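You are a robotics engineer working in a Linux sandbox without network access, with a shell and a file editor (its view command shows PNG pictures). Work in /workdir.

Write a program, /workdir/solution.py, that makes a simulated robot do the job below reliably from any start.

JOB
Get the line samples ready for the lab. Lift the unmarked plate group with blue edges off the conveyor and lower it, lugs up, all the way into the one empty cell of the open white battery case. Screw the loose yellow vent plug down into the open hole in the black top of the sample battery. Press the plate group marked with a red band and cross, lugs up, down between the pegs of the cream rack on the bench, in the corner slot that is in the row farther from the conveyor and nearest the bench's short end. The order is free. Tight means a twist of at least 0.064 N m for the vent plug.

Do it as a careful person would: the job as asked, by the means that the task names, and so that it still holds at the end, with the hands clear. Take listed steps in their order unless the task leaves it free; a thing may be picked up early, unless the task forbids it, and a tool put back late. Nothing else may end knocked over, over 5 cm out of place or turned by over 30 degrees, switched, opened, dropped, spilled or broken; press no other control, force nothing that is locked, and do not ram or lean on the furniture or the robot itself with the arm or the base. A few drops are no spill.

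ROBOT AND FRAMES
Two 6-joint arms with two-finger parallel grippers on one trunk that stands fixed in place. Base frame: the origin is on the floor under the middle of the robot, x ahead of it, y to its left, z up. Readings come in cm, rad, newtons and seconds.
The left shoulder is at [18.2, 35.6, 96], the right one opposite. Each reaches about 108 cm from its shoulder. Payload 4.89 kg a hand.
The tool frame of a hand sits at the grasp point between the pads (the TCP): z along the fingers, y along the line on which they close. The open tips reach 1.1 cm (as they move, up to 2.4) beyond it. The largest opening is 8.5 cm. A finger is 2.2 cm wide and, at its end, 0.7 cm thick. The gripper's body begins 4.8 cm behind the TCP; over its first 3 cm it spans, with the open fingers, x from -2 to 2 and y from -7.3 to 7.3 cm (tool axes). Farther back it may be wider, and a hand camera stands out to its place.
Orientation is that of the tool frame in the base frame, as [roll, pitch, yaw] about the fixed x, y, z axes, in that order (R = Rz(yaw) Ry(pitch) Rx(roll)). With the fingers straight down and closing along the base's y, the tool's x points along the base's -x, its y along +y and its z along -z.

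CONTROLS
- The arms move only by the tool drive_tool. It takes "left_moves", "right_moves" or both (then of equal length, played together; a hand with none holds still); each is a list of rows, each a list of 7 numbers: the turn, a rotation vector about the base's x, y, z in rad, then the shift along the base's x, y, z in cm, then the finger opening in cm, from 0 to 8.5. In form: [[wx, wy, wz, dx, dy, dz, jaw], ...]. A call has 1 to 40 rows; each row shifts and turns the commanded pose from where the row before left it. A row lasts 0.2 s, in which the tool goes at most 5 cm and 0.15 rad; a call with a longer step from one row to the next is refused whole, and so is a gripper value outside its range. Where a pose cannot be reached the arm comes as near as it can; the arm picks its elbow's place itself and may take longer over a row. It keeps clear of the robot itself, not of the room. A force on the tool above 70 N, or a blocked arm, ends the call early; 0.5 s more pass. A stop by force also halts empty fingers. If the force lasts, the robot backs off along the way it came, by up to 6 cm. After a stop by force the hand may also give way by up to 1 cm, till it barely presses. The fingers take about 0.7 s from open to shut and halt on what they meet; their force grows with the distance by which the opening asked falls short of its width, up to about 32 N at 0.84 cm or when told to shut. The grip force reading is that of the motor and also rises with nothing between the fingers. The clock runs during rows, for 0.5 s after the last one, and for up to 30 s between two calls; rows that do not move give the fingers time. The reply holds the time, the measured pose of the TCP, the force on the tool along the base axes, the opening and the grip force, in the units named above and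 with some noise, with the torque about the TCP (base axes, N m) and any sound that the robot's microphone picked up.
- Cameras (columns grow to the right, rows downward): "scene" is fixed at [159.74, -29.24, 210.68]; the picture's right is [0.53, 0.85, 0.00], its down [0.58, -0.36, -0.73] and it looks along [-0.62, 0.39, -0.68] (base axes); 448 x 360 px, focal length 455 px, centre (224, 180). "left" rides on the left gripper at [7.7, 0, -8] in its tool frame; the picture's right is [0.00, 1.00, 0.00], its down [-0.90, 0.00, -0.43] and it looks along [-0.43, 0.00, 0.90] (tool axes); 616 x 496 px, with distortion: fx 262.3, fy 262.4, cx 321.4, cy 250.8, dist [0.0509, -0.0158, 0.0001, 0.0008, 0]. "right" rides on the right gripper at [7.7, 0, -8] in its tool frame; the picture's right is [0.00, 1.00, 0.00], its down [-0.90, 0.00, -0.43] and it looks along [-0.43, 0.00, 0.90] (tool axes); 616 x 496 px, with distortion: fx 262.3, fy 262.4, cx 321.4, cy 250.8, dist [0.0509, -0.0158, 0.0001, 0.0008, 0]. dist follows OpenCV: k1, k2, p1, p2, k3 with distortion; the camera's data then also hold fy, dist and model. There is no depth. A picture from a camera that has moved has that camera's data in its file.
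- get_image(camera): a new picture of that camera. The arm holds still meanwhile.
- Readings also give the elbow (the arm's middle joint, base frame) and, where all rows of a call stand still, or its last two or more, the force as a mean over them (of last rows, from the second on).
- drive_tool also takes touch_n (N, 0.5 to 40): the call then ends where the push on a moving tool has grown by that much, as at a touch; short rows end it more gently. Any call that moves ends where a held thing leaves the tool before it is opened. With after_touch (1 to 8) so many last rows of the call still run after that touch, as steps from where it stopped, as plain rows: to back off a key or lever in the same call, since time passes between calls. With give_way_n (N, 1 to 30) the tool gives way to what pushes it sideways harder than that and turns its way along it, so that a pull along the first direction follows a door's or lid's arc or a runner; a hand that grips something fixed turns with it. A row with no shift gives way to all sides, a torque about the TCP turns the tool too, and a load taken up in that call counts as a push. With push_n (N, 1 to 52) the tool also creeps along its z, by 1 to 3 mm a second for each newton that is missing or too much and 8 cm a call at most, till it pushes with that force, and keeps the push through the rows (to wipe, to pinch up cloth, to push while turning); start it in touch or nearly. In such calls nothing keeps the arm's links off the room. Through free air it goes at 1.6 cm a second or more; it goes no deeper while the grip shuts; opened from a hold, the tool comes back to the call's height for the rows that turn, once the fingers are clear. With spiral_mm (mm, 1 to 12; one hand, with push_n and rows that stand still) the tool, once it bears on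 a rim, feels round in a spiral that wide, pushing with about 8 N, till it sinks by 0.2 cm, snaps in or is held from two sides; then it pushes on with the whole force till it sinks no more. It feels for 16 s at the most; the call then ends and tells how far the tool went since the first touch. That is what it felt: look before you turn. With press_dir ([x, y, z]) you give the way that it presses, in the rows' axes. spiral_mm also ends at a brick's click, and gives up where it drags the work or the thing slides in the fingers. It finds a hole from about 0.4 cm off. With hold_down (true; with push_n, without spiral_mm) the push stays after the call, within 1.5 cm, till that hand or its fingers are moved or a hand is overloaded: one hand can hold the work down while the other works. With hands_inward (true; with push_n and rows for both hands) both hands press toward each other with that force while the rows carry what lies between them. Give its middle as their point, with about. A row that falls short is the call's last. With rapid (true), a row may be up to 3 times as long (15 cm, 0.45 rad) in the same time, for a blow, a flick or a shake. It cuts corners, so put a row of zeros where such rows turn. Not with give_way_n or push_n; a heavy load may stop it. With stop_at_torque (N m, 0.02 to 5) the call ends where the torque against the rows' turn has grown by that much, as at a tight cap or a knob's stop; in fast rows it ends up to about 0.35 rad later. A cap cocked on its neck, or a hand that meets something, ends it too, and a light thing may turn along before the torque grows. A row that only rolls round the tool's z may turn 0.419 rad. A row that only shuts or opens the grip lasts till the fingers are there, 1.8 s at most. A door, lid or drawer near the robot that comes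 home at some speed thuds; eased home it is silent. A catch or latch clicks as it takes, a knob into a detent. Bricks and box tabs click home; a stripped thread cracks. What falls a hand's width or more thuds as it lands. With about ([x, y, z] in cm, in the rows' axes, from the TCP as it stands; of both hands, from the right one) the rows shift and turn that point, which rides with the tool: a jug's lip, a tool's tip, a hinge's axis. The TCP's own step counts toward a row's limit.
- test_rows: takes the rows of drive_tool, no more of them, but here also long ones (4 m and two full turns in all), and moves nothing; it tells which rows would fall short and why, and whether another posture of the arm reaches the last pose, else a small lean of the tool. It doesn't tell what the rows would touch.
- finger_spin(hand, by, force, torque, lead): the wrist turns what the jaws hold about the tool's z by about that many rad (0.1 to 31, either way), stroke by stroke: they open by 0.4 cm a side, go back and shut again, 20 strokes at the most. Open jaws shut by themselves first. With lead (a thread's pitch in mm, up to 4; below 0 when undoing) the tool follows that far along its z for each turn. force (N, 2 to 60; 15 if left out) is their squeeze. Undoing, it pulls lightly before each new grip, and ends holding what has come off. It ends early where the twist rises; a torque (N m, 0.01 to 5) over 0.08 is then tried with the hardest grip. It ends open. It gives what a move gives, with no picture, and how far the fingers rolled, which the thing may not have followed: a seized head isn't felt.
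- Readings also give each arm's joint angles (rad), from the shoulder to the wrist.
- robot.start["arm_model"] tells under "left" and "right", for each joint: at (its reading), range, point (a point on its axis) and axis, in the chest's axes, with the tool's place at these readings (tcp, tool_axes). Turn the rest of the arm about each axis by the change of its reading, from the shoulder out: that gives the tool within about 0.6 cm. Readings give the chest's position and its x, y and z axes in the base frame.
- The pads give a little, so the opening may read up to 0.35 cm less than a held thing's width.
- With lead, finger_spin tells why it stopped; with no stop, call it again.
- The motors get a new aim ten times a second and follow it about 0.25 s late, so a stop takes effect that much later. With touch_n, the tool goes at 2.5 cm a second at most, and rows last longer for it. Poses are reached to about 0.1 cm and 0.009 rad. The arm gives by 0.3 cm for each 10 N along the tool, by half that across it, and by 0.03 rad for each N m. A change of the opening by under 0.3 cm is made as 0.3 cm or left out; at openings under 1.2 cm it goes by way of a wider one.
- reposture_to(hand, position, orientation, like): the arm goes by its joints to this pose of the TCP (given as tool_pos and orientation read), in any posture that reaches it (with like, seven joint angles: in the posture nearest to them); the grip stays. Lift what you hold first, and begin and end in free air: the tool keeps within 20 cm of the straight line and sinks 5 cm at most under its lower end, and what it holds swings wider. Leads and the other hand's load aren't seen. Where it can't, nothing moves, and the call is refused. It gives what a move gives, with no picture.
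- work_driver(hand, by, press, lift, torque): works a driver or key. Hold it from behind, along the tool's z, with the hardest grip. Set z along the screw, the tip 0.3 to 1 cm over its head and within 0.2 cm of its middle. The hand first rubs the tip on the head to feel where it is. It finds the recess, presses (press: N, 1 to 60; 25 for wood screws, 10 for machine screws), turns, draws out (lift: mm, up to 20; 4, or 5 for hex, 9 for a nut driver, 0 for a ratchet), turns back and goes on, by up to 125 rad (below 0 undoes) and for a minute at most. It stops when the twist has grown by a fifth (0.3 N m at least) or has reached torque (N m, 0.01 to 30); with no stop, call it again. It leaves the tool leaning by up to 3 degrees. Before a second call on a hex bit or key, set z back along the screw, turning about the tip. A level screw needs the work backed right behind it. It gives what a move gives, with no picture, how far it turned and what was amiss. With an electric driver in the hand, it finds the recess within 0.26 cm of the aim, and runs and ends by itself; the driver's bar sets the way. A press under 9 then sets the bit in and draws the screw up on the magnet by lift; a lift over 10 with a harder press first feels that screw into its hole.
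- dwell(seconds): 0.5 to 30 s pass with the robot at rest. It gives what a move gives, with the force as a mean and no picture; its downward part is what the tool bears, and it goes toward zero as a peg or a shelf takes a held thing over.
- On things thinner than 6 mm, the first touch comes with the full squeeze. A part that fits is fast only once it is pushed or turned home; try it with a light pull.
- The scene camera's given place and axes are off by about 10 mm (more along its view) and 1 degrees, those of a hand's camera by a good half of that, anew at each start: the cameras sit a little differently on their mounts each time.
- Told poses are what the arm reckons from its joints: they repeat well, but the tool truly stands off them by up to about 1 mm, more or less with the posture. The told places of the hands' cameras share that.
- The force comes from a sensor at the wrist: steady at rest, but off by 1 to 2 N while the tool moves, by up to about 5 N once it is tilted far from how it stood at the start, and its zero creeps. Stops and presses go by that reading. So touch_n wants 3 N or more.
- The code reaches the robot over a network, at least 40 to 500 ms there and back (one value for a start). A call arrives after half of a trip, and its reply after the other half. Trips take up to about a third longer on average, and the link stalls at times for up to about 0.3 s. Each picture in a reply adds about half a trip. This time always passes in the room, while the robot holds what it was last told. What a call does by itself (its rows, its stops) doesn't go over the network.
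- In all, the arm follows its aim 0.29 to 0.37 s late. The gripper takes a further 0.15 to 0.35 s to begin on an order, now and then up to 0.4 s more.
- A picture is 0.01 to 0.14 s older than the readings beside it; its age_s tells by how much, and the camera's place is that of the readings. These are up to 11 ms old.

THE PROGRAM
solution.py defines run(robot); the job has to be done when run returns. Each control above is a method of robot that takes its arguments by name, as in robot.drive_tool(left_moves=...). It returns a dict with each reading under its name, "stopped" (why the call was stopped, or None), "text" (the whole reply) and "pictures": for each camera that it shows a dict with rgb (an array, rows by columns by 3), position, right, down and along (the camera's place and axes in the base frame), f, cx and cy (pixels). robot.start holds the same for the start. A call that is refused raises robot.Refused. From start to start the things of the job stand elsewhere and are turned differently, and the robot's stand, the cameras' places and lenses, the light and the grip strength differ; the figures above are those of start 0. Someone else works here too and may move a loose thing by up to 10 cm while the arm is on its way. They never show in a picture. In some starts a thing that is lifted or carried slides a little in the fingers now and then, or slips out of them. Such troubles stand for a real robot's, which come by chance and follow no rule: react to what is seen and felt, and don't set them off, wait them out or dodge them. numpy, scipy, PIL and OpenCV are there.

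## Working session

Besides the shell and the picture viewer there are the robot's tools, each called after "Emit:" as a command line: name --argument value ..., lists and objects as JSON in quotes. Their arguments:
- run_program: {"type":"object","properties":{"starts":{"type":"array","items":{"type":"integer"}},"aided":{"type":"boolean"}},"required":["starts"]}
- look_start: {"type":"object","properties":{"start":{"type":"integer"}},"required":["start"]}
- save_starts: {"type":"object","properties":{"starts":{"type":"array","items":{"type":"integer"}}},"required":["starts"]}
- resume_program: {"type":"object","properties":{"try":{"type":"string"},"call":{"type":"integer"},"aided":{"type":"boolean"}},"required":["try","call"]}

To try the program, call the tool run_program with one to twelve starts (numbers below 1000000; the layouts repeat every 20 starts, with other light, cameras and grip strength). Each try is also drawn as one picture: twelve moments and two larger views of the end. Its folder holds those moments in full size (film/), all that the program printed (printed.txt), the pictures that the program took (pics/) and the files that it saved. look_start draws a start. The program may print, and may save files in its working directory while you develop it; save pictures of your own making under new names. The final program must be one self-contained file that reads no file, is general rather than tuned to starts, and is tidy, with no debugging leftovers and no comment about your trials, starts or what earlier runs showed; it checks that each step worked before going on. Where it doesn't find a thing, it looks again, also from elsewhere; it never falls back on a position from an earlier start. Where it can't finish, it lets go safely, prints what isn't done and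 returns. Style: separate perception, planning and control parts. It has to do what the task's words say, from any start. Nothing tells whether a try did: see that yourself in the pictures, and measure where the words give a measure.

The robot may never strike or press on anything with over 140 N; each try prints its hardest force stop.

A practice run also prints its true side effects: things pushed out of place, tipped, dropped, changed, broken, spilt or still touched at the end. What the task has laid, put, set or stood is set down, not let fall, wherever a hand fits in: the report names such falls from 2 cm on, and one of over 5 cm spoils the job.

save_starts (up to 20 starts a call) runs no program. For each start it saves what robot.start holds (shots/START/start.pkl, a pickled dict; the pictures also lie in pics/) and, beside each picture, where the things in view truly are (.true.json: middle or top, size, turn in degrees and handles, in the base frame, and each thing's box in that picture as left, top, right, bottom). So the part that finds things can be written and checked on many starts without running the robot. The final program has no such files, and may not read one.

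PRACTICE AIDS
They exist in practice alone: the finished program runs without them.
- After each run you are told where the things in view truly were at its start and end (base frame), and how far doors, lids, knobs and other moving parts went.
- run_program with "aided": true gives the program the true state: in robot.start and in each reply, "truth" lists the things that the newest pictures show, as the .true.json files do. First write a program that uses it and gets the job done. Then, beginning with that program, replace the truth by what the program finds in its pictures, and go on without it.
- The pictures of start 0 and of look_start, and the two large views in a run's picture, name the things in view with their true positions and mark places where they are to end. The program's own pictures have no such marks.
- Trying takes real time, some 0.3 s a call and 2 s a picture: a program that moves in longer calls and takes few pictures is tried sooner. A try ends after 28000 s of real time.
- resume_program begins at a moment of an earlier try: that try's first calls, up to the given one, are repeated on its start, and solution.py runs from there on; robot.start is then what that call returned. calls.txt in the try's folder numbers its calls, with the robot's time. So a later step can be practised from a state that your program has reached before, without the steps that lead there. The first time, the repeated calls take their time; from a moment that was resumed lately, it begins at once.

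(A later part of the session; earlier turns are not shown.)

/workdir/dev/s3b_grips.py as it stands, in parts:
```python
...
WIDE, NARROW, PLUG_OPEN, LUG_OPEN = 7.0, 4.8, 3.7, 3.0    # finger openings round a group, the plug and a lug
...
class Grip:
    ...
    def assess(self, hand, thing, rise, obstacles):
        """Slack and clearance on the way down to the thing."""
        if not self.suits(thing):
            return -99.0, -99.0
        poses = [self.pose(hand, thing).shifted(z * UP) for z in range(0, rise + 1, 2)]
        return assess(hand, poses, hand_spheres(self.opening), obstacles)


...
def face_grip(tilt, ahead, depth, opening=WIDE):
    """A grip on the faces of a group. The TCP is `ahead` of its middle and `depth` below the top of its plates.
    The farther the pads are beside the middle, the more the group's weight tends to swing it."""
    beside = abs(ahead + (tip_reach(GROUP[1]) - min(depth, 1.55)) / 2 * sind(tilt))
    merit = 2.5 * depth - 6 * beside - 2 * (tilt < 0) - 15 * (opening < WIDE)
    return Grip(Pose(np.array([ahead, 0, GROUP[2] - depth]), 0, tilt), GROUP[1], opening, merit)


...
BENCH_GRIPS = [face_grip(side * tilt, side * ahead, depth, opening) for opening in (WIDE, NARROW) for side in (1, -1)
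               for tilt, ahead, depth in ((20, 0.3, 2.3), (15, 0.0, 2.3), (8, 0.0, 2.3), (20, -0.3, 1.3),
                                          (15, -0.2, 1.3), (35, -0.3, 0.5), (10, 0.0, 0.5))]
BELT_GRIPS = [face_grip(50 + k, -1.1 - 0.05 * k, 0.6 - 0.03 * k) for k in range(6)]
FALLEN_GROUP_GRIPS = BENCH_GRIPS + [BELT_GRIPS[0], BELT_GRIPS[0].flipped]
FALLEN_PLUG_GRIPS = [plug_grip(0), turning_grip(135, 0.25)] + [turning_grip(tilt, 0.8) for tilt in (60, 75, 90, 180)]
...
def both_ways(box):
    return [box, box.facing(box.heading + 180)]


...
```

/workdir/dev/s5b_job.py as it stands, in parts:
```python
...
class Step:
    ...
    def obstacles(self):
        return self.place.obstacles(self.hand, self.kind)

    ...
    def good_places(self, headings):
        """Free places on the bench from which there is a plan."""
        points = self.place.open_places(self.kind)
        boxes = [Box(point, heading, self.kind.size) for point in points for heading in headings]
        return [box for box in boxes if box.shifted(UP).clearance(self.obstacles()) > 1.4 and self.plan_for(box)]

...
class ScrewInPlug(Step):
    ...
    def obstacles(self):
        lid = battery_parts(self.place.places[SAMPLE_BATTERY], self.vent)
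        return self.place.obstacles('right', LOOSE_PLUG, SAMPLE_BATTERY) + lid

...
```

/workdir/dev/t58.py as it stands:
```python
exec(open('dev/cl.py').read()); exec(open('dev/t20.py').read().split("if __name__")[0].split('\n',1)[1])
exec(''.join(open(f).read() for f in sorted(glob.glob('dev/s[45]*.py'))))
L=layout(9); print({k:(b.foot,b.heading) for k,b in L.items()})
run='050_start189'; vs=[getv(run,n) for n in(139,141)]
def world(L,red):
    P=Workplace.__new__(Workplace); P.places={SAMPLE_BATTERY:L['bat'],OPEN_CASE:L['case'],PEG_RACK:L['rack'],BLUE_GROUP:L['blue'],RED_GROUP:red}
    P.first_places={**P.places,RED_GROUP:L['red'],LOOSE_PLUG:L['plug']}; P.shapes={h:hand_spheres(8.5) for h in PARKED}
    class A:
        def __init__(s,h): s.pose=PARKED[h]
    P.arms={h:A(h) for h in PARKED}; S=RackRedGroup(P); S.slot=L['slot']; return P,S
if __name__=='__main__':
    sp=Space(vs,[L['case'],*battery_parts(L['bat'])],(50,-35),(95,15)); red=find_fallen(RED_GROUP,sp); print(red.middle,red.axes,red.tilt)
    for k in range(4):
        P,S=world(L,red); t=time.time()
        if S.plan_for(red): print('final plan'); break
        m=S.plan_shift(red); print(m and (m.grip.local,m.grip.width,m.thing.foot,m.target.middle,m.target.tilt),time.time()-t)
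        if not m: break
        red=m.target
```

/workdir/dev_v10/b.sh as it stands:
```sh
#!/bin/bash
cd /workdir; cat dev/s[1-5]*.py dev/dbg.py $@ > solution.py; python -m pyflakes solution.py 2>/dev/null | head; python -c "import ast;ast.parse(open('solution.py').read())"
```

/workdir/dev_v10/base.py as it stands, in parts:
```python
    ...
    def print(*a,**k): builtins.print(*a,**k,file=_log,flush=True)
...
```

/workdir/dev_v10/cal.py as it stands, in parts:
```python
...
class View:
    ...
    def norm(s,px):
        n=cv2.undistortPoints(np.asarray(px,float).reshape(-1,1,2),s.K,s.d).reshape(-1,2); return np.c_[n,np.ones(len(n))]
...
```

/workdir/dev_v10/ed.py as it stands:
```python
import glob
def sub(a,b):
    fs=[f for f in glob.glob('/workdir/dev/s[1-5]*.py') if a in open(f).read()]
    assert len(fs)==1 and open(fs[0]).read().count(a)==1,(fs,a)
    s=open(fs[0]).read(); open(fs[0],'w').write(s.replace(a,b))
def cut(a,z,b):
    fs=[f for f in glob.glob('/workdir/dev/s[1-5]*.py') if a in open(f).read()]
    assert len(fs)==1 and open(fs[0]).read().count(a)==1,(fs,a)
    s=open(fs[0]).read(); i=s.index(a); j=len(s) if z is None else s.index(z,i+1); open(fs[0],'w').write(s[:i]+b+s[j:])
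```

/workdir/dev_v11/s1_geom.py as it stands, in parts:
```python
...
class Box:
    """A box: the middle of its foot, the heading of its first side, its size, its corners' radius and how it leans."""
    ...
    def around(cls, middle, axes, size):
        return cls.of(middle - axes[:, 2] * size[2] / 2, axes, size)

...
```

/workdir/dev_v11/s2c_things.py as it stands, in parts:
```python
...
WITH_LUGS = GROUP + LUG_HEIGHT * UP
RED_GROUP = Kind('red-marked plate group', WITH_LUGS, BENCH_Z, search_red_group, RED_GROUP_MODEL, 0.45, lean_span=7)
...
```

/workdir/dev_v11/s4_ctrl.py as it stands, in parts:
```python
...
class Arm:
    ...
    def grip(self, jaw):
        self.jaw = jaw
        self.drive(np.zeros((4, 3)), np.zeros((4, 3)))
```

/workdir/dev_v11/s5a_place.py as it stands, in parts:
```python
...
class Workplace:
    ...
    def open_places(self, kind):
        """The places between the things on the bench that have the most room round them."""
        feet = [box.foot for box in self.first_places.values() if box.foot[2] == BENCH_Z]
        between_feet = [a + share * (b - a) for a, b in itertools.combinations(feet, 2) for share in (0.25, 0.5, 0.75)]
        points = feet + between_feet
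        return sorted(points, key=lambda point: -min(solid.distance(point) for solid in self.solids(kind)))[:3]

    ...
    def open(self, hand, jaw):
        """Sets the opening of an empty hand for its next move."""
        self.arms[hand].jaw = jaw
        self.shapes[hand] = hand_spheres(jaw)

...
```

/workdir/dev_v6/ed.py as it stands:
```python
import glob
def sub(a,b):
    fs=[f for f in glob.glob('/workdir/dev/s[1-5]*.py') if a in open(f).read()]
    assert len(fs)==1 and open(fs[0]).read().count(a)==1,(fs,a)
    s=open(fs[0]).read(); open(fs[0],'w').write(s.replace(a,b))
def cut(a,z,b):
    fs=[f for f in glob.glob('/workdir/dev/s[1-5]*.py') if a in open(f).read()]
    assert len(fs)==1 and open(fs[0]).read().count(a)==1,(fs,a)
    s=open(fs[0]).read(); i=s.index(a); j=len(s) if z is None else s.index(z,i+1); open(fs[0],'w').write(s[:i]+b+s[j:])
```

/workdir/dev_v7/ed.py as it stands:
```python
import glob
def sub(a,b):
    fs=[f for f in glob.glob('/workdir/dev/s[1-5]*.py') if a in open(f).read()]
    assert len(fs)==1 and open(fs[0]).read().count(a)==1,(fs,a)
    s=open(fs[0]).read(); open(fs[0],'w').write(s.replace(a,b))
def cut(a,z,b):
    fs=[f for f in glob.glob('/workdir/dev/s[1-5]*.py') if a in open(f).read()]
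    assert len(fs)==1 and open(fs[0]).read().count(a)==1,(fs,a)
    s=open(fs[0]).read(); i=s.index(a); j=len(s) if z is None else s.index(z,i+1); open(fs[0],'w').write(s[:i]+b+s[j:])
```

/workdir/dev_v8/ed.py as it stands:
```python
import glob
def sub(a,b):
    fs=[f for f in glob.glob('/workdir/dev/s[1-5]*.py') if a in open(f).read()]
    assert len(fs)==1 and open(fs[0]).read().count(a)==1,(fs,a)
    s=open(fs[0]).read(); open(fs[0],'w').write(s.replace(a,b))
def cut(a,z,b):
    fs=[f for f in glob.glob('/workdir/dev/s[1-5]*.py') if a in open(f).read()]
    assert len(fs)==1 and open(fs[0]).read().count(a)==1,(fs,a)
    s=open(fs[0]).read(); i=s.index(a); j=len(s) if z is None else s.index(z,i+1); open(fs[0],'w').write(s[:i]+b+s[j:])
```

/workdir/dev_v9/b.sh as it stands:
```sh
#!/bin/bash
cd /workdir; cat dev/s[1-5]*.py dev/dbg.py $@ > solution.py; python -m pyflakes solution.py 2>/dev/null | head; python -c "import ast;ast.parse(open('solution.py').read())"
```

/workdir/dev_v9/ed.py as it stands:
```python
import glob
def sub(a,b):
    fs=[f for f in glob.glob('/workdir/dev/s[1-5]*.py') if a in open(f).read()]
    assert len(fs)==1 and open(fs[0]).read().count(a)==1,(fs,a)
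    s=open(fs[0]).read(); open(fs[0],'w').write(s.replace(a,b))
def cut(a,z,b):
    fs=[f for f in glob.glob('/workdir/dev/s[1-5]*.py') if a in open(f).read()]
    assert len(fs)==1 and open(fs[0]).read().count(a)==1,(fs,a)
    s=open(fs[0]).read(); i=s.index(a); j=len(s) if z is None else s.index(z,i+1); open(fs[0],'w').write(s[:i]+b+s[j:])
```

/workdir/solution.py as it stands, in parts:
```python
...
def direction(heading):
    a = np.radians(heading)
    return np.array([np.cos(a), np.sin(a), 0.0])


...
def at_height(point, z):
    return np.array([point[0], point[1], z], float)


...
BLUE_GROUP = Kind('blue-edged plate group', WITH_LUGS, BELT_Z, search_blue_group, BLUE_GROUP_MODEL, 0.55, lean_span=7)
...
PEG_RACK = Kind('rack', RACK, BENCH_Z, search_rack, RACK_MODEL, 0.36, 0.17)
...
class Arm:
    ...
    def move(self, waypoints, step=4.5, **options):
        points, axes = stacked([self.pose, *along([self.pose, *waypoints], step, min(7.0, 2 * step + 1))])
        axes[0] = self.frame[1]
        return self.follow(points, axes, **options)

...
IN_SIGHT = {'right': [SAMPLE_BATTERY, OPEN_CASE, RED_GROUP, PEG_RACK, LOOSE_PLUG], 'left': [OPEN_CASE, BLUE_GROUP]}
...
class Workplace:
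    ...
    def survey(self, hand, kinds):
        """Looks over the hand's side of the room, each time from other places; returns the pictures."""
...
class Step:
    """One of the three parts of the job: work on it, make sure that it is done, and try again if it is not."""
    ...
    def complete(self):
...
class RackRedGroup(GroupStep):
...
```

```bash
cd /workdir; cat > /tmp/e4.py <<'EOF'
exec(open('/workdir/dev/ed.py').read())
sub("FALLEN_GROUP_GRIPS = BENCH_GRIPS + [BELT_GRIPS[0], BELT_GRIPS[0].flipped]",
"""SIDE_GRIPS = [BELT_GRIPS[0]] + [face_grip(side * tilt, -side * 1.6, 1.2, opening) for opening in (WIDE, NARROW)
                                for side in (1, -1) for tilt in (65, 75, 88)]
FALLEN_GROUP_GRIPS = BENCH_GRIPS + SIDE_GRIPS + [grip.flipped for grip in SIDE_GRIPS]""")
EOF
python /tmp/e4.py; python dev/t58.py | tail -n +4; grep -h " r .*carry\|r reach/move\|legs/reach" runs/046_start173/log.txt | grep "g 3\.[5-8]" | head -5
```

```text
 [-1.   -0.    0.  ]] 89.99999999999999
None 8.138472318649292
```

```bash
cd /workdir; grep -n "g 3\.[5-9]" runs/046_start173/log.txt | cut -c1-170 | head -14; cat > dev/t59.py <<'EOF'
exec(open('dev/t58.py').read().rsplit("if __name__",1)[0])
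red=Box.around(np.array([71.76,-11.19,95.9]),Rotation.from_matrix(np.array([[0,-.56,-.83],[0,-.83,.56],[-1,0,0]])).as_matrix(),WITH_LUGS)
P,S=world(L,red); obs=S.obstacles(); places=S.good_places(range(0,360,45)); print(P.open_places(RED_GROUP),[(b.foot,b.heading) for b in places])
for g in SIDE_GRIPS+[g.flipped for g in SIDE_GRIPS]:
    print(g.local.heading,g.local.tilt,g.opening,[np.round(g.assess('right',b,8,obs),1) for b in both_ways(red)],max([min(g.assess('right',b,10,obs)) for b in places]).round(1))
EOF
python dev/t59.py
```

```text
57:#49 106 r work/screw/grip [ 71.04 -40.69 110.33] -34/4.7 F [-1.6 -1.9 -0.4] T [-0.03 -0.03  0.01] g 3.63 0.0  
58:#50 111 r work/screw [ 71.03 -40.66 110.34] 36/4.8 F [0.  0.1 0.1] T [-0.01 -0.04 -0.01] g 3.68 0.0  
61:#53 119 r work/screw/grip [ 71.05 -40.67 110.38] -34/4.8 F [-0.7 -2.6 -0.6] T [ 0.   -0.06 -0.05] g 3.63 0.0  
62:#54 123 r work/screw [ 71.06 -40.62 110.38] 36/4.9 F [-0.1  0.  -0.3] T [ 0.   -0.03 -0.02] g 3.68 0.2  
65:#57 132 r work/screw/grip [ 71.03 -40.67 110.39] -34/5.1 F [-1.3 -2.   0.2] T [-0.03 -0.01  0.02] g 3.63 0.0  
66:#58 136 r work/screw [ 71.08 -40.62 110.35] 36/4.8 F [-0.4 -0.2 -0.3] T [ 0.06 -0.09  0.  ] g 3.73 0.1  
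69:#61 144 r work/screw/grip [ 71.04 -40.66 110.38] -34/5.0 F [-1.  -1.9 -1. ] T [-0.1  -0.02 -0.01] g 3.63 0.1  
70:#62 148 r work/screw [ 71.08 -40.59 110.33] 36/4.9 F [-0.5 -0.2  0. ] T [ 0.07 -0.08 -0.02] g 3.73 0.0  
73:#65 156 r work/screw/grip [ 71.06 -40.65 110.32] -34/4.8 F [-1.6 -2.1  0.2] T [-0.01 -0.05  0.  ] g 3.63 0.1  
74:#66 161 r work/screw [ 71.04 -40.64 110.32] 36/4.9 F [-0.1 -0.1 -0.6] T [ 0.06 -0.04 -0.02] g 3.73 0.1  
77:#69 169 r work/screw/grip [ 71.07 -40.63 110.41] -34/5.0 F [-1.3 -2.2 -0.1] T [0.01 0.   0.02] g 3.68 0.1  
78:#70 170 r let_go/let_go/grip [ 71.07 -40.63 110.41] -34/5.0 F [-1.2 -2.1  0. ] T [-0.01  0.02  0.02] g 3.68 0.1  
79:#71 172 r let_go/back_off/move [ 71.02 -40.57 114.4 ] -34/4.9 F [-0.3 -0.2  0. ] T [ 0.04 -0.06  0.01] g 3.73 0.1  
80:#72 174 r go/reach/move [ 78.24 -31.45 122.51] -31/5.2 F [ 0.  -0.2  0.4] T [ 0.04 -0.02  0.01] g 3.73 0.0  
{'slot': (array([86.18, -4.91, 90.8 ]), 45), 'rack': (array([101.38,  -5.61,  90.  ]), 45), 'blue': (array([111. ,  50.6,  92. ]), 45), 'red': (array([46.7, -5.7, 90. ]), 45), 'case': (array([72.9, 10.6, 90. ]), 45), 'bat': (array([ 76.9, -25.9,  90. ]), 144.0), 'plug': (array([66.42, -8.48, 90.  ]), 0)}
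[array([46.7, -5.7, 90. ]), array([ 54.25, -10.75,  90.  ]), array([51.63, -6.39, 90.  ])] [(array([46.7, -5.7, 90. ]), 0), (array([46.7, -5.7, 90. ]), 45), (array([46.7, -5.7, 90. ]), 90), (array([46.7, -5.7, 90. ]), 135), (array([46.7, -5.7, 90. ]), 180), (array([46.7, -5.7, 90. ]), 225), (array([46.7, -5.7, 90. ]), 270), (array([46.7, -5.7, 90. ]), 315), (array([ 54.25, -10.75,  90.  ]), 0), (array([ 54.25, -10.75,  90.  ]), 45), (array([ 54.25, -10.75,  90.  ]), 90), (array([ 54.25, -10.75,  90.  ]), 135), (array([ 54.25, -10.75,  90.  ]), 180), (array([ 54.25, -10.75,  90.  ]), 225), (array([ 54.25, -10.75,  90.  ]), 270), (array([ 54.25, -10.75,  90.  ]), 315), (array([51.63, -6.39, 90.  ]), 0), (array([51.63, -6.39, 90.  ]), 45), (array([51.63, -6.39, 90.  ]), 90), (array([51.63, -6.39, 90.  ]), 135), (array([51.63, -6.39, 90.  ]), 180), (array([51.63, -6.39, 90.  ]), 225), (array([51.63, -6.39, 90.  ]), 270), (array([51.63, -6.39, 90.  ]), 315)]
0 50 7.0 [array([22.9, -3.1]), array([-99. , -22.3])] 10.9
0 65 7.0 [array([19.3, -1.6]), array([-99. , -24.9])] 7.1
0 75 7.0 [array([17.1, -0.7]), array([-99. , -26.5])] 5.0
0 88 7.0 [array([14.1, -0.3]), array([-99. , -27.5])] -0.7
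0 -65 7.0 [array([-99. , -24.9]), array([19.3, -1.6])] 10.6
0 -75 7.0 [array([-99. , -26.5]), array([17.1, -0.7])] 5.4
0 -88 7.0 [array([-99. , -27.5]), array([14.1, -0.5])] 3.1
0 65 4.8 [array([19.3, -1.6]), array([-99. , -24.9])] 7.1
0 75 4.8 [array([17.1, -0.7]), array([-99. , -26.5])] 5.0
0 88 4.8 [array([14.1, -0.3]), array([-99. , -27.5])] -0.7
0 -65 4.8 [array([-99. , -24.9]), array([19.3, -1.6])] 10.8
0 -75 4.8 [array([-99. , -26.5]), array([17.1, -0.7])] 5.4
0 -88 4.8 [array([-99. , -27.5]), array([14.1, -0.5])] 3.1
180 -50 7.0 [array([22.9, -3.1]), array([-99. , -22.3])] 11.5
180 -65 7.0 [array([19.3, -1.6]), array([-99. , -24.9])] 10.6
180 -75 7.0 [array([17.1, -0.7]), array([-99. , -26.5])] 5.4
180 -88 7.0 [array([14.1, -0.5]), array([-99. , -27.5])] 3.1
180 65 7.0 [array([-99. , -24.9]), array([19.3, -1.6])] 7.1
180 75 7.0 [array([-99. , -26.5]), array([17.1, -0.7])] 5.0
180 88 7.0 [array([-99. , -27.5]), array([14.1, -0.3])] -0.7
180 -65 4.8 [array([19.3, -1.6]), array([-99. , -24.9])] 10.8
180 -75 4.8 [array([17.1, -0.7]), array([-99. , -26.5])] 5.4
180 -88 4.8 [array([14.1, -0.5]), array([-99. , -27.5])] 3.1
180 65 4.8 [array([-99. , -24.9]), array([19.3, -1.6])] 7.1
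180 75 4.8 [array([-99. , -26.5]), array([17.1, -0.7])] 5.0
180 88 4.8 [array([-99. , -27.5]), array([14.1, -0.3])] -0.7
```

```bash
cd /workdir; grep -n "lift/move\|press_in\|carry\|legs" runs/046_start173/log.txt | cut -c1-170 | head -24; cat >> dev/t59.py <<'EOF'
print()
for tilt,ahead,depth in itertools.product((75,88),(-3,-4.2),(1.2,2.2,3.2)):
  for g in (face_grip(tilt,ahead,depth),face_grip(tilt,ahead,depth).flipped):
    print(g.local.heading,g.local.tilt,ahead,depth,np.round(g.assess('right',red,8,obs),1),max([min(g.assess('right',b,10,obs)) for b in places]).round(1))
EOF
python dev/t59.py | tail -24
```

```text
48:#40 88 r bring/lift/move [ 59.42  -1.24 113.55] 127/5.2 F [-0.4  0.2 -0.2] T [-0.05 -0.07 -0.02] g 2.69 21.5  
99:#93 209 r work/lift/move [ 40.27   2.27 104.9 ] 45/20.0 F [ -1.    0.  -12.3] T [ 0.08 -0.21 -0.08] g 3.96 21.0  
114:#98 218 r press_in/reach/move [ 79.27   2.4  109.14] 45/20.5 F [ -0.6  -0.5 -12. ] T [ 0.15 -0.12 -0.04] g 3.96 21.2  
115:#99 222 r work/press_in/shift [ 79.3    2.38 101.91] 45/20.6 F [-0.5  1.1 -8.8] T [ 0.25 -0.18  0.01] g 3.91 21.7 {'touch_n': 20} TOUCH
132:#119 260 l work/lift/move [ 99.92  53.59 122.63] 45/49.9 F [  0.8   0.7 -13.4] T [-0.02  0.13  0.07] g 3.8 21.9  
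0 75 -3 1.2 [16.4 -0.5] 5.0
180 -75 -3 1.2 [16.4 -0.5] 5.4
0 75 -3 2.2 [16.1  0.2] 4.0
180 -75 -3 2.2 [16.1  0.2] 4.5
0 75 -3 3.2 [15.7 -0.4] 3.0
180 -75 -3 3.2 [15.7 -0.4] 4.5
0 75 -4.2 1.2 [15.8  0.1] 5.0
180 -75 -4.2 1.2 [15.8  0.1] 8.0
0 75 -4.2 2.2 [15.4  0.6] 4.0
180 -75 -4.2 2.2 [15.4  0.6] 8.0
0 75 -4.2 3.2 [15.1 -0.4] 3.0
180 -75 -4.2 3.2 [15.1 -0.4] 7.4
0 88 -3 1.2 [13.4  0.3] -0.7
180 -88 -3 1.2 [13.4  0.1] 3.2
0 88 -3 2.2 [13.  -0.1] -1.7
180 -88 -3 2.2 [13.   0.1] 2.6
0 88 -3 3.2 [12.6 -0.9] -2.7
180 -88 -3 3.2 [12.6 -0.9] 1.8
0 88 -4.2 1.2 [12.8  0.7] -0.4
180 -88 -4.2 1.2 [12.8  0.7] 2.2
0 88 -4.2 2.2 [12.4  0.1] -1.2
180 -88 -4.2 2.2 [12.4  0.1] 2.6
0 88 -4.2 3.2 [12.  -0.9] -2.7
180 -88 -4.2 3.2 [12.  -0.9] 2.3
```

```bash
cd /workdir; cat > /tmp/e5.py <<'EOF'
exec(open('/workdir/dev/ed.py').read())
sub("""SIDE_GRIPS = [BELT_GRIPS[0]] + [face_grip(side * tilt, -side * 1.6, 1.2, opening) for opening in (WIDE, NARROW)
                                for side in (1, -1) for tilt in (65, 75, 88)]
""","""SIDE_GRIPS = [BELT_GRIPS[0]] + [face_grip(tilt, ahead, depth, opening) for opening in (WIDE, NARROW)
                                for tilt, ahead, depth in ((65, -1.6, 1.2), (75, -4.2, 2.2), (88, -4.2, 1.2))]
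""")
EOF
python /tmp/e5.py; python dev/t58.py | tail -n +5; cat > dev/x10.py <<'EOF'

_tk=Step.take; _D=[None]
def take(self,move,height):
    g=move.grip; d=_D[0]; _D[0]=0
    if d:
        print('SWING',d); d*=np.sign(g.local.tilt)
        _tk(self,replace(move,grip=replace(g,local=replace(g.local,tilt=g.local.tilt+d))),height); self.grip,self.hold=g,g.hold
    else: _tk(self,move,height)
Step.take=take
def _r(robot):
    place = Workplace(robot)
    place.survey('right', IN_SIGHT['right'])
    rack=place.places[PEG_RACK]; place.first_places[BLUE_GROUP]=Box(at_height(rack.foot+46.55*direction(45)+32.95*direction(135),92),45,WITH_LUGS)
    red=place.places[RED_GROUP].foot
    _D[0]=0 if np.linalg.norm(red[:2]-[49.1,3.9])<1 else {0:-12,1:-16,2:-5,3:6}[int(abs(robot.start['right_tool_pos'][0])*100)%4]
    step=RackRedGroup(place)
    print(step.complete())
EOF
bash dev/b.sh dev/x10.py; python dev/lint.py solution.py | head -3
```

```text
(Pose(point=array([-4.2,  0. , 11.1]), heading=0, tilt=75), np.float64(3.8), array([ 78.02, -15.41,  95.83]), array([46.7 , -5.7 , 97.55]), 0.0) 5.3487548828125
final plan
unused import time
unused import sys
undefined set()
```

Emit:
run_program --starts '[185,172,175,161,3,6,7,12,4,10]' --aided true

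```text
start 185: the program ran to its end; ended at 79 s after 38 calls; force stops 0; side effects: none; picture: runs/051_start185/film.png
truly, at the start (base frame, cm): plate group middle [107.5, 54.1, 99.5], turned 45.0 degrees; dry sample battery middle [94.6, -35.5, 99.6], turned 54.0 degrees; red-crossed plate group middle [49.1, 3.9, 97.5], turned 45.0 degrees; fourth rack slot top [82.7, -1.4, 90.8], turned 45.0 degrees; vent plug middle [62.9, -5.0, 90.8], turned 45.0 degrees; vent plug middle [84.1, -30.6, 108.2], turned 54.0 degrees
truly, at the end (base frame, cm): plate group middle [107.5, 54.1, 99.5], turned 45.0 degrees; dry sample battery middle [94.6, -35.5, 99.6], turned 54.0 degrees; red-crossed plate group middle [82.6, -1.5, 98.3], turned 45.0 degrees; fourth rack slot top [82.7, -1.4, 90.8], turned 45.0 degrees; vent plug middle [84.1, -30.6, 108.2], turned 54.0 degrees; white plate group middle [67.3, 12.1, 97.9], turned 135.0 degrees; vent plug middle [87.8, -33.3, 108.2], turned 54.0 degrees; white plate group middle [70.5, 15.3, 97.9], turned 135.0 degrees; vent plug middle [62.9, -5.0, 90.8], turned 45.0 degrees; white plate group middle [73.7, 18.5, 97.9], turned 135.0 degrees; empty battery case middle [75.3, 20.1, 98.0], turned 135.0 degrees; vent plug middle [91.5, -36.0, 108.2], turned 54.0 degrees; white plate group middle [80.1, 24.9, 97.9], turned 135.0 degrees; vent plug middle [95.2, -38.6, 108.2], turned 54.0 degrees; white plate group middle [83.3, 28.1, 97.9], turned 135.0 degrees; vent plug middle [98.9, -41.3, 108.2], turned 54.0 degrees
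truly, parts that move: top bench drawer slides from 0 (shut) to 380 (open) mm: 0 at the start, 0 to 0 on the way, 0 at the end
True

start 172: the program ran to its end; ended at 84 s after 42 calls; force stops 0; side effects: none; picture: runs/051_start172/film.png
truly, at the start (base frame, cm): plate group middle [111.0, 50.6, 99.5], turned 45.0 degrees; dry sample battery middle [81.5, -40.0, 99.6], turned 45.0 degrees; red-crossed plate group middle [46.2, -6.1, 97.5], turned 45.0 degrees; fourth rack slot top [86.3, -5.0, 90.8], turned 45.0 degrees; vent plug middle [71.8, -33.6, 108.2], turned 45.0 degrees; vent plug middle [75.0, -36.8, 108.2], turned 45.0 degrees; vent plug middle [78.3, -40.0, 108.2], turned 45.0 degrees; white plate group middle [64.4, 2.2, 97.9], turned 135.0 degrees
truly, at the end (base frame, cm): plate group middle [111.0, 50.6, 99.5], turned 45.0 degrees; dry sample battery middle [81.5, -40.0, 99.6], turned 45.0 degrees; red-crossed plate group middle [86.4, -4.8, 98.3], turned 46.0 degrees; fourth rack slot top [86.3, -5.0, 90.8], turned 45.0 degrees; vent plug middle [71.8, -33.6, 108.2], turned 45.0 degrees; vent plug middle [75.0, -36.8, 108.2], turned 45.0 degrees; white plate group middle [67.6, 5.4, 97.9], turned 135.0 degrees; white plate group middle [64.4, 2.2, 97.9], turned 135.0 degrees; vent plug middle [66.5, -8.5, 90.8], turned 45.0 degrees; white plate group middle [70.8, 8.6, 97.9], turned 135.0 degrees; empty battery case middle [72.4, 10.2, 98.0], turned 135.0 degrees; vent plug middle [78.3, -40.0, 108.2], turned 45.0 degrees; white plate group middle [77.2, 15.0, 97.9], turned 135.0 degrees; vent plug middle [81.5, -43.2, 108.2], turned 45.0 degrees; white plate group middle [80.4, 18.2, 97.9], turned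 135.0 degrees; vent plug middle [84.8, -46.4, 108.2], turned 45.0 degrees
truly, parts that move: top bench drawer slides from 0 (shut) to 380 (open) mm: 0 at the start, 0 to 0 on the way, 0 at the end
SWING -16
True

start 175: the program ran to its end; ended at 101 s after 42 calls; force stops 0; side effects: none; picture: runs/051_start175/film.png
truly, at the start (base frame, cm): plate group middle [107.5, 54.1, 99.5], turned 45.0 degrees; dry sample battery middle [71.1, -24.3, 99.6], turned 156.0 degrees; red-crossed plate group middle [42.2, -3.0, 97.5], turned 45.0 degrees; fourth rack slot top [82.7, -1.4, 90.8], turned 45.0 degrees; vent plug middle [70.3, -31.5, 108.2], turned 156.0 degrees; vent plug middle [72.2, -27.3, 108.2], turned 156.0 degrees; vent plug middle [68.5, -35.6, 108.2], turned 156.0 degrees; vent plug middle [74.1, -23.2, 108.2], turned 156.0 degrees; vent plug middle [75.9, -19.0, 108.2], turned 156.0 degrees; white plate group middle [60.4, 5.2, 97.9], turned 135.0 degrees; vent plug middle [62.9, -5.0, 90.8], turned 45.0 degrees; white plate group middle [63.6, 8.4, 97.9], turned 135.0 degrees
truly, at the end (base frame, cm): plate group middle [107.5, 54.1, 99.5], turned 45.0 degrees; dry sample battery middle [71.1, -24.3, 99.6], turned 156.0 degrees; red-crossed plate group middle [83.0, -1.3, 98.3], turned 46.0 degrees; vent plug middle [75.9, -19.0, 108.2], turned 156.0 degrees; vent plug middle [74.1, -23.2, 108.2], turned 156.0 degrees; vent plug middle [72.2, -27.3, 108.2], turned 156.0 degrees; vent plug middle [70.3, -31.5, 108.2], turned 156.0 degrees; white plate group middle [63.6, 8.4, 97.9], turned 135.0 degrees; white plate group middle [66.8, 11.6, 97.9], turned 135.0 degrees; white plate group middle [60.4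, 5.2, 97.9], turned 135.0 degrees; empty battery case middle [68.4, 13.2, 98.0], turned 135.0 degrees; vent plug middle [62.9, -5.0, 90.8], turned 45.0 degrees; white plate group middle [73.2, 18.0, 97.9], turned 135.0 degrees; vent plug middle [68.5, -35.6, 108.2], turned 156.0 degrees; white plate group middle [76.4, 21.2, 97.9], turned 135.0 degrees; rubber stamp middle [105.8, -35.6, 93.9], turned 45.0 degrees
SWING -16
True

start 161: the program ran to its end; ended at 98 s after 41 calls; force stops 0; side effects: none; picture: runs/051_start161/film.png
truly, at the start (base frame, cm): plate group middle [107.5, 54.1, 99.5], turned 45.0 degrees; dry sample battery middle [70.9, -23.1, 99.6], turned 89.0 degrees; red-crossed plate group middle [43.6, -1.7, 97.5], turned 45.0 degrees; fourth rack slot top [82.7, -1.4, 90.8], turned 45.0 degrees; vent plug middle [59.5, -25.1, 108.2], turned 89.0 degrees; vent plug middle [64.1, -25.2, 108.2], turned 89.0 degrees; vent plug middle [68.6, -25.3, 108.2], turned 89.0 degrees; vent plug middle [73.2, -25.4, 108.2], turned 89.0 degrees
truly, at the end (base frame, cm): plate group middle [107.5, 54.1, 99.5], turned 45.0 degrees; dry sample battery middle [70.9, -23.1, 99.6], turned 89.0 degrees; red-crossed plate group middle [82.9, -1.3, 98.3], turned 45.0 degrees; fourth rack slot top [82.7, -1.4, 90.8], turned 45.0 degrees; vent plug middle [77.7, -25.5, 108.2], turned 89.0 degrees; vent plug middle [73.2, -25.4, 108.2], turned 89.0 degrees; vent plug middle [68.6, -25.3, 108.2], turned 89.0 degrees; vent plug middle [64.1, -25.2, 108.2], turned 89.0 degrees; white plate group middle [64.9, 9.8, 97.9], turned 135.0 degrees; white plate group middle [61.7, 6.6, 97.9], turned 135.0 degrees; white plate group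 middle [68.1, 13.0, 97.9], turned 135.0 degrees; vent plug middle [59.5, -25.1, 108.2], turned 89.0 degrees; vent plug middle [62.9, -5.0, 90.8], turned 45.0 degrees; empty battery case middle [69.7, 14.6, 98.0], turned 135.0 degrees; white plate group middle [74.5, 19.3, 97.9], turned 135.0 degrees; white plate group middle [77.7, 22.5, 97.9], turned 135.0 degrees
truly, parts that move: top bench drawer slides from 0 (shut) to 380 (open) mm: 0 at the start, 0 to 0 on the way, 0 at the end
SWING -16
True

start 3: the program ran to its end; ended at 165 s after 63 calls; force stops 0; side effects: none; picture: runs/051_start3/film.png
truly, at the start (base frame, cm): plate group middle [100.4, 61.2, 99.5], turned 45.0 degrees; dry sample battery middle [70.5, -19.2, 99.6], turned -105.0 degrees; red-crossed plate group middle [36.5, 5.4, 97.5], turned 45.0 degrees; fourth rack slot top [75.7, 5.6, 90.8], turned 45.0 degrees; vent plug middle [64.5, -15.3, 108.2], turned -105.0 degrees; vent plug middle [68.9, -16.5, 108.2], turned -105.0 degrees; vent plug middle [73.3, -17.7, 108.2], turned -105.0 degrees; white plate group middle [54.7, 13.6, 97.9], turned 135.0 degrees
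truly, at the end (base frame, cm): plate group middle [100.4, 61.2, 99.5], turned 45.0 degrees; dry sample battery middle [70.5, -19.2, 99.6], turned -105.0 degrees; red-crossed plate group middle [75.6, 5.6, 98.3], turned 46.0 degrees; fourth rack slot top [75.7, 5.6, 90.8], turned 45.0 degrees; vent plug middle [68.9, -16.5, 108.2], turned -105.0 degrees; vent plug middle [73.3, -17.7, 108.2], turned -105.0 degrees; vent plug middle [64.5, -15.3, 108.2], turned -105.0 degrees; vent plug middle [77.7, -18.9, 108.2], turned -105.0 degrees; vent plug middle [82.0, -20.1, 108.2], turned -105.0 degrees; white plate group middle [57.9, 16.8, 97.9], turned 135.0 degrees; white plate group middle [61.1, 20.0, 97.9], turned 135.0 degrees; white plate group middle [54.7, 13.6, 97.9], turned 135.0 degrees; empty battery case middle [62.7, 21.6, 98.0], turned 135.0 degrees; vent plug middle [55.9, 2.1, 90.8], turned 45.0 degrees; white plate group middle [67.4, 26.4, 97.9], turned 135.0 degrees; white plate group middle [70.6, 29.6, 97.9], turned 135.0 degrees
truly, parts that move: top bench drawer slides from 0 (shut) to 380 (open) mm: 0 at the start, 0 to 0 on the way, 0 at the end
SWING -12
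Trying to press the red-marked plate group into the rack: the right hand stopped in row 9 (right hand): the held thing left the tool; the commanded pose is now the measured one.
Trying to put the red-marked plate group back: the right hand stopped in row 1 (right hand): the held thing left the tool; the commanded pose is now the measured one.
True

start 6: the program ran to its end; ended at 85 s after 41 calls; force stops 0; side effects: none; picture: runs/051_start6/film.png
truly, at the start (base frame, cm): plate group middle [104.0, 57.7, 99.5], turned 45.0 degrees; dry sample battery middle [81.0, -21.7, 99.6], turned -134.0 degrees; red-crossed plate group middle [39.7, 1.5, 97.5], turned 45.0 degrees; fourth rack slot top [79.2, 2.1, 90.8], turned 45.0 degrees; white plate group middle [57.9, 9.8, 97.9], turned 135.0 degrees; vent plug middle [59.4, -1.4, 90.8], turned 45.0 degrees; white plate group middle [61.1, 13.0, 97.9], turned 135.0 degrees; vent plug middle [77.7, -15.3, 108.2], turned -134.0 degrees
truly, at the end (base frame, cm): plate group middle [104.0, 57.7, 99.5], turned 45.0 degrees; dry sample battery middle [81.0, -21.7, 99.6], turned -134.0 degrees; red-crossed plate group middle [79.2, 2.2, 98.3], turned 45.0 degrees; fourth rack slot top [79.2, 2.1, 90.8], turned 45.0 degrees; vent plug middle [77.7, -15.3, 108.2], turned -134.0 degrees; vent plug middle [80.9, -18.5, 108.2], turned -134.0 degrees; vent plug middle [84.2, -21.7, 108.2], turned -134.0 degrees; vent plug middle [87.5, -24.8, 108.2], turned -134.0 degrees; white plate group middle [61.1, 13.0, 97.9], turned 135.0 degrees; white plate group middle [64.3, 16.2, 97.9], turned 135.0 degrees; white plate group middle [57.9, 9.8, 97.9], turned 135.0 degrees; empty battery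 case middle [65.9, 17.8, 98.0], turned 135.0 degrees; white plate group middle [70.7, 22.6, 97.9], turned 135.0 degrees; vent plug middle [59.4, -1.4, 90.8], turned 45.0 degrees; vent plug middle [90.7, -28.0, 108.2], turned -134.0 degrees; white plate group middle [73.9, 25.8, 97.9], turned 135.0 degrees
truly, parts that move: top bench drawer slides from 0 (shut) to 380 (open) mm: 0 at the start, 0 to 0 on the way, 0 at the end
SWING -12
True

start 7: the program ran to its end; ended at 80 s after 40 calls; force stops 0; side effects: none; picture: runs/051_start7/film.png
truly, at the start (base frame, cm): plate group middle [111.0, 50.6, 99.5], turned 45.0 degrees; dry sample battery middle [89.9, -45.8, 99.6], turned -140.0 degrees; red-crossed plate group middle [51.6, -5.0, 97.5], turned 45.0 degrees; fourth rack slot top [86.3, -5.0, 90.8], turned 45.0 degrees
truly, at the end (base frame, cm): plate group middle [111.0, 50.6, 99.5], turned 45.0 degrees; dry sample battery middle [89.9, -45.8, 99.6], turned -140.0 degrees; red-crossed plate group middle [86.2, -4.9, 98.3], turned 45.0 degrees; fourth rack slot top [86.3, -5.0, 90.8], turned 45.0 degrees; white plate group middle [69.8, 3.3, 97.9], turned 135.0 degrees; white plate group middle [73.0, 6.5, 97.9], turned 135.0 degrees; white plate group middle [76.2, 9.7, 97.9], turned 135.0 degrees; vent plug middle [66.5, -8.5, 90.8], turned 45.0 degrees; vent plug middle [87.3, -39.2, 108.2], turned -140.0 degrees; empty battery case middle [77.8, 11.3, 98.0], turned 135.0 degrees; white plate group middle [82.6, 16.1, 97.9], turned 135.0 degrees; vent plug middle [90.2, -42.7, 108.2], turned -140.0 degrees; white plate group middle [85.8, 19.3, 97.9], turned 135.0 degrees; vent plug middle [93.1, -46.2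, 108.2], turned -140.0 degrees; vent plug middle [96.0, -49.7, 108.2], turned -140.0 degrees
truly, parts that move: top bench drawer slides from 0 (shut) to 380 (open) mm: 0 at the start, 0 to 0 on the way, 0 at the end
SWING -16
True

start 12: the program ran to its end; ended at 85 s after 41 calls; force stops 0; side effects: none; picture: runs/051_start12/film.png
truly, at the start (base frame, cm): plate group middle [111.0, 50.6, 99.5], turned 45.0 degrees; dry sample battery middle [81.5, -40.0, 99.6], turned 45.0 degrees; red-crossed plate group middle [46.2, -6.1, 97.5], turned 45.0 degrees; fourth rack slot top [86.3, -5.0, 90.8], turned 45.0 degrees; white plate group middle [64.4, 2.2, 97.9], turned 135.0 degrees; white plate group middle [67.6, 5.4, 97.9], turned 135.0 degrees; white plate group middle [70.8, 8.6, 97.9], turned 135.0 degrees; empty battery case middle [72.4, 10.2, 98.0], turned 135.0 degrees
truly, at the end (base frame, cm): plate group middle [111.0, 50.6, 99.5], turned 45.0 degrees; dry sample battery middle [81.5, -40.0, 99.6], turned 45.0 degrees; red-crossed plate group middle [86.4, -4.8, 98.3], turned 46.0 degrees; fourth rack slot top [86.3, -5.0, 90.8], turned 45.0 degrees; vent plug middle [71.8, -33.6, 108.2], turned 45.0 degrees; vent plug middle [75.0, -36.8, 108.2], turned 45.0 degrees; white plate group middle [67.6, 5.4, 97.9], turned 135.0 degrees; white plate group middle [64.4, 2.2, 97.9], turned 135.0 degrees; vent plug middle [66.5, -8.5, 90.8], turned 45.0 degrees; white plate group middle [70.8, 8.6, 97.9], turned 135.0 degrees; empty battery case middle [72.4, 10.2, 98.0], turned 135.0 degrees; vent plug middle [78.3, -40.0, 108.2], turned 45.0 degrees; white plate group middle [77.2, 15.0, 97.9], turned 135.0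 degrees; vent plug middle [81.5, -43.2, 108.2], turned 45.0 degrees; white plate group middle [80.4, 18.2, 97.9], turned 135.0 degrees; vent plug middle [84.8, -46.4, 108.2], turned 45.0 degrees
truly, parts that move: top bench drawer slides from 0 (shut) to 380 (open) mm: 0 at the start, 0 to 0 on the way, 0 at the end
SWING -16
True

start 4: the program ran to its end; ended at 103 s after 43 calls; force stops 0; side effects: none; picture: runs/051_start4/film.png
truly, at the start (base frame, cm): plate group middle [107.5, 54.2, 99.5], turned 45.0 degrees; dry sample battery middle [81.3, -21.9, 99.6], turned 44.0 degrees; red-crossed plate group middle [42.1, 4.5, 97.5], turned 45.0 degrees; fourth rack slot top [82.7, -1.4, 90.8], turned 45.0 degrees; vent plug middle [71.8, -15.3, 108.2], turned 44.0 degrees; vent plug middle [75.0, -18.6, 108.2], turned 44.0 degrees; vent plug middle [78.2, -21.8, 108.2], turned 44.0 degrees; vent plug middle [62.9, -4.9, 90.8], turned 45.0 degrees; vent plug middle [81.3, -25.1, 108.2], turned 44.0 degrees; vent plug middle [84.5, -28.3, 108.2], turned 44.0 degrees; white plate group middle [60.3, 12.8, 97.9], turned 135.0 degrees
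truly, at the end (base frame, cm): plate group middle [107.5, 54.2, 99.5], turned 45.0 degrees; dry sample battery middle [81.3, -21.9, 99.6], turned 44.0 degrees; red-crossed plate group middle [82.9, -1.3, 98.3], turned -135.0 degrees; fourth rack slot top [82.7, -1.4, 90.8], turned 45.0 degrees; vent plug middle [71.8, -15.3, 108.2], turned 44.0 degrees; vent plug middle [75.0, -18.6, 108.2], turned 44.0 degrees; vent plug middle [78.2, -21.8, 108.2], turned 44.0 degrees; vent plug middle [81.3, -25.1, 108.2], turned 44.0 degrees; vent plug middle [84.5, -28.3, 108.2], turned 44.0 degrees; white plate group middle [60.3, 12.8, 97.9], turned 135.0 degrees; white plate group middle [63.5, 16.0, 97.9], turned 135.0 degrees; white plate group middle [66.7, 19.2, 97.9], turned 135.0 degrees; empty battery case middle [68.3, 20.8, 98.0], turned 135.0 degrees; white plate group middle [73.1, 25.6, 97.9], turned 135.0 degrees; white plate group middle [76.3, 28.8, 97.9], turned 135.0 degrees; rubber stamp middle [105.8, -28.0, 93.9], turned 45.0 degrees
truly, parts that move: top bench drawer slides from 0 (shut) to 380 (open) mm: 0 at the start, 0 to 0 on the way, 0 at the end
SWING -16
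True

start 10: the program ran to its end; ended at 146 s after 63 calls; force stops 0; side effects: none; picture: runs/051_start10/film.png
truly, at the start (base frame, cm): plate group middle [107.5, 54.1, 99.5], turned 45.0 degrees; dry sample battery middle [69.6, -28.7, 99.6], turned -126.0 degrees; red-crossed plate group middle [43.4, 3.2, 97.5], turned 45.0 degrees; fourth rack slot top [82.7, -1.4, 90.8], turned 45.0 degrees; vent plug middle [65.4, -22.9, 108.2], turned -126.0 degrees; vent plug middle [69.1, -25.5, 108.2], turned -126.0 degrees; vent plug middle [72.8, -28.2, 108.2], turned -126.0 degrees; vent plug middle [76.5, -30.8, 108.2], turned -126.0 degrees; vent plug middle [62.9, -5.0, 90.8], turned 45.0 degrees; vent plug middle [80.2, -33.5, 108.2], turned -126.0 degrees; white plate group middle [61.6, 11.5, 97.9], turned 135.0 degrees
truly, at the end (base frame, cm): plate group middle [107.5, 54.1, 99.5], turned 45.0 degrees; dry sample battery middle [69.6, -28.7, 99.6], turned -126.0 degrees; red-crossed plate group middle [82.6, -1.4, 98.3], turned 45.0 degrees; fourth rack slot top [82.7, -1.4, 90.8], turned 45.0 degrees; vent plug middle [69.1, -25.5, 108.2], turned -126.0 degrees; vent plug middle [65.4, -22.9, 108.2], turned -126.0 degrees; vent plug middle [72.8, -28.2, 108.2], turned -126.0 degrees; vent plug middle [76.5, -30.8, 108.2], turned -126.0 degrees; vent plug middle [80.2, -33.5, 108.2], turned -126.0 degrees; vent plug middle [62.9, -5.0, 90.8], turned 45.0 degrees; white plate group middle [61.6, 11.5, 97.9], turned 135.0 degrees; white plate group middle [64.8, 14.7, 97.9], turned 135.0 degrees; white plate group middle [68.0, 17.9, 97.9], turned 135.0 degrees; empty battery case middle [69.6, 19.5, 98.0], turned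 135.0 degrees; white plate group middle [74.4, 24.3, 97.9], turned 135.0 degrees; white plate group middle [77.6, 27.5, 97.9], turned 135.0 degrees
truly, parts that move: top bench drawer slides from 0 (shut) to 380 (open) mm: 0 at the start, 0 to 0 on the way, 0 at the end
SWING -12
Trying to press the red-marked plate group into the rack: the red-marked plate group has slid down onto the bench.
True
```

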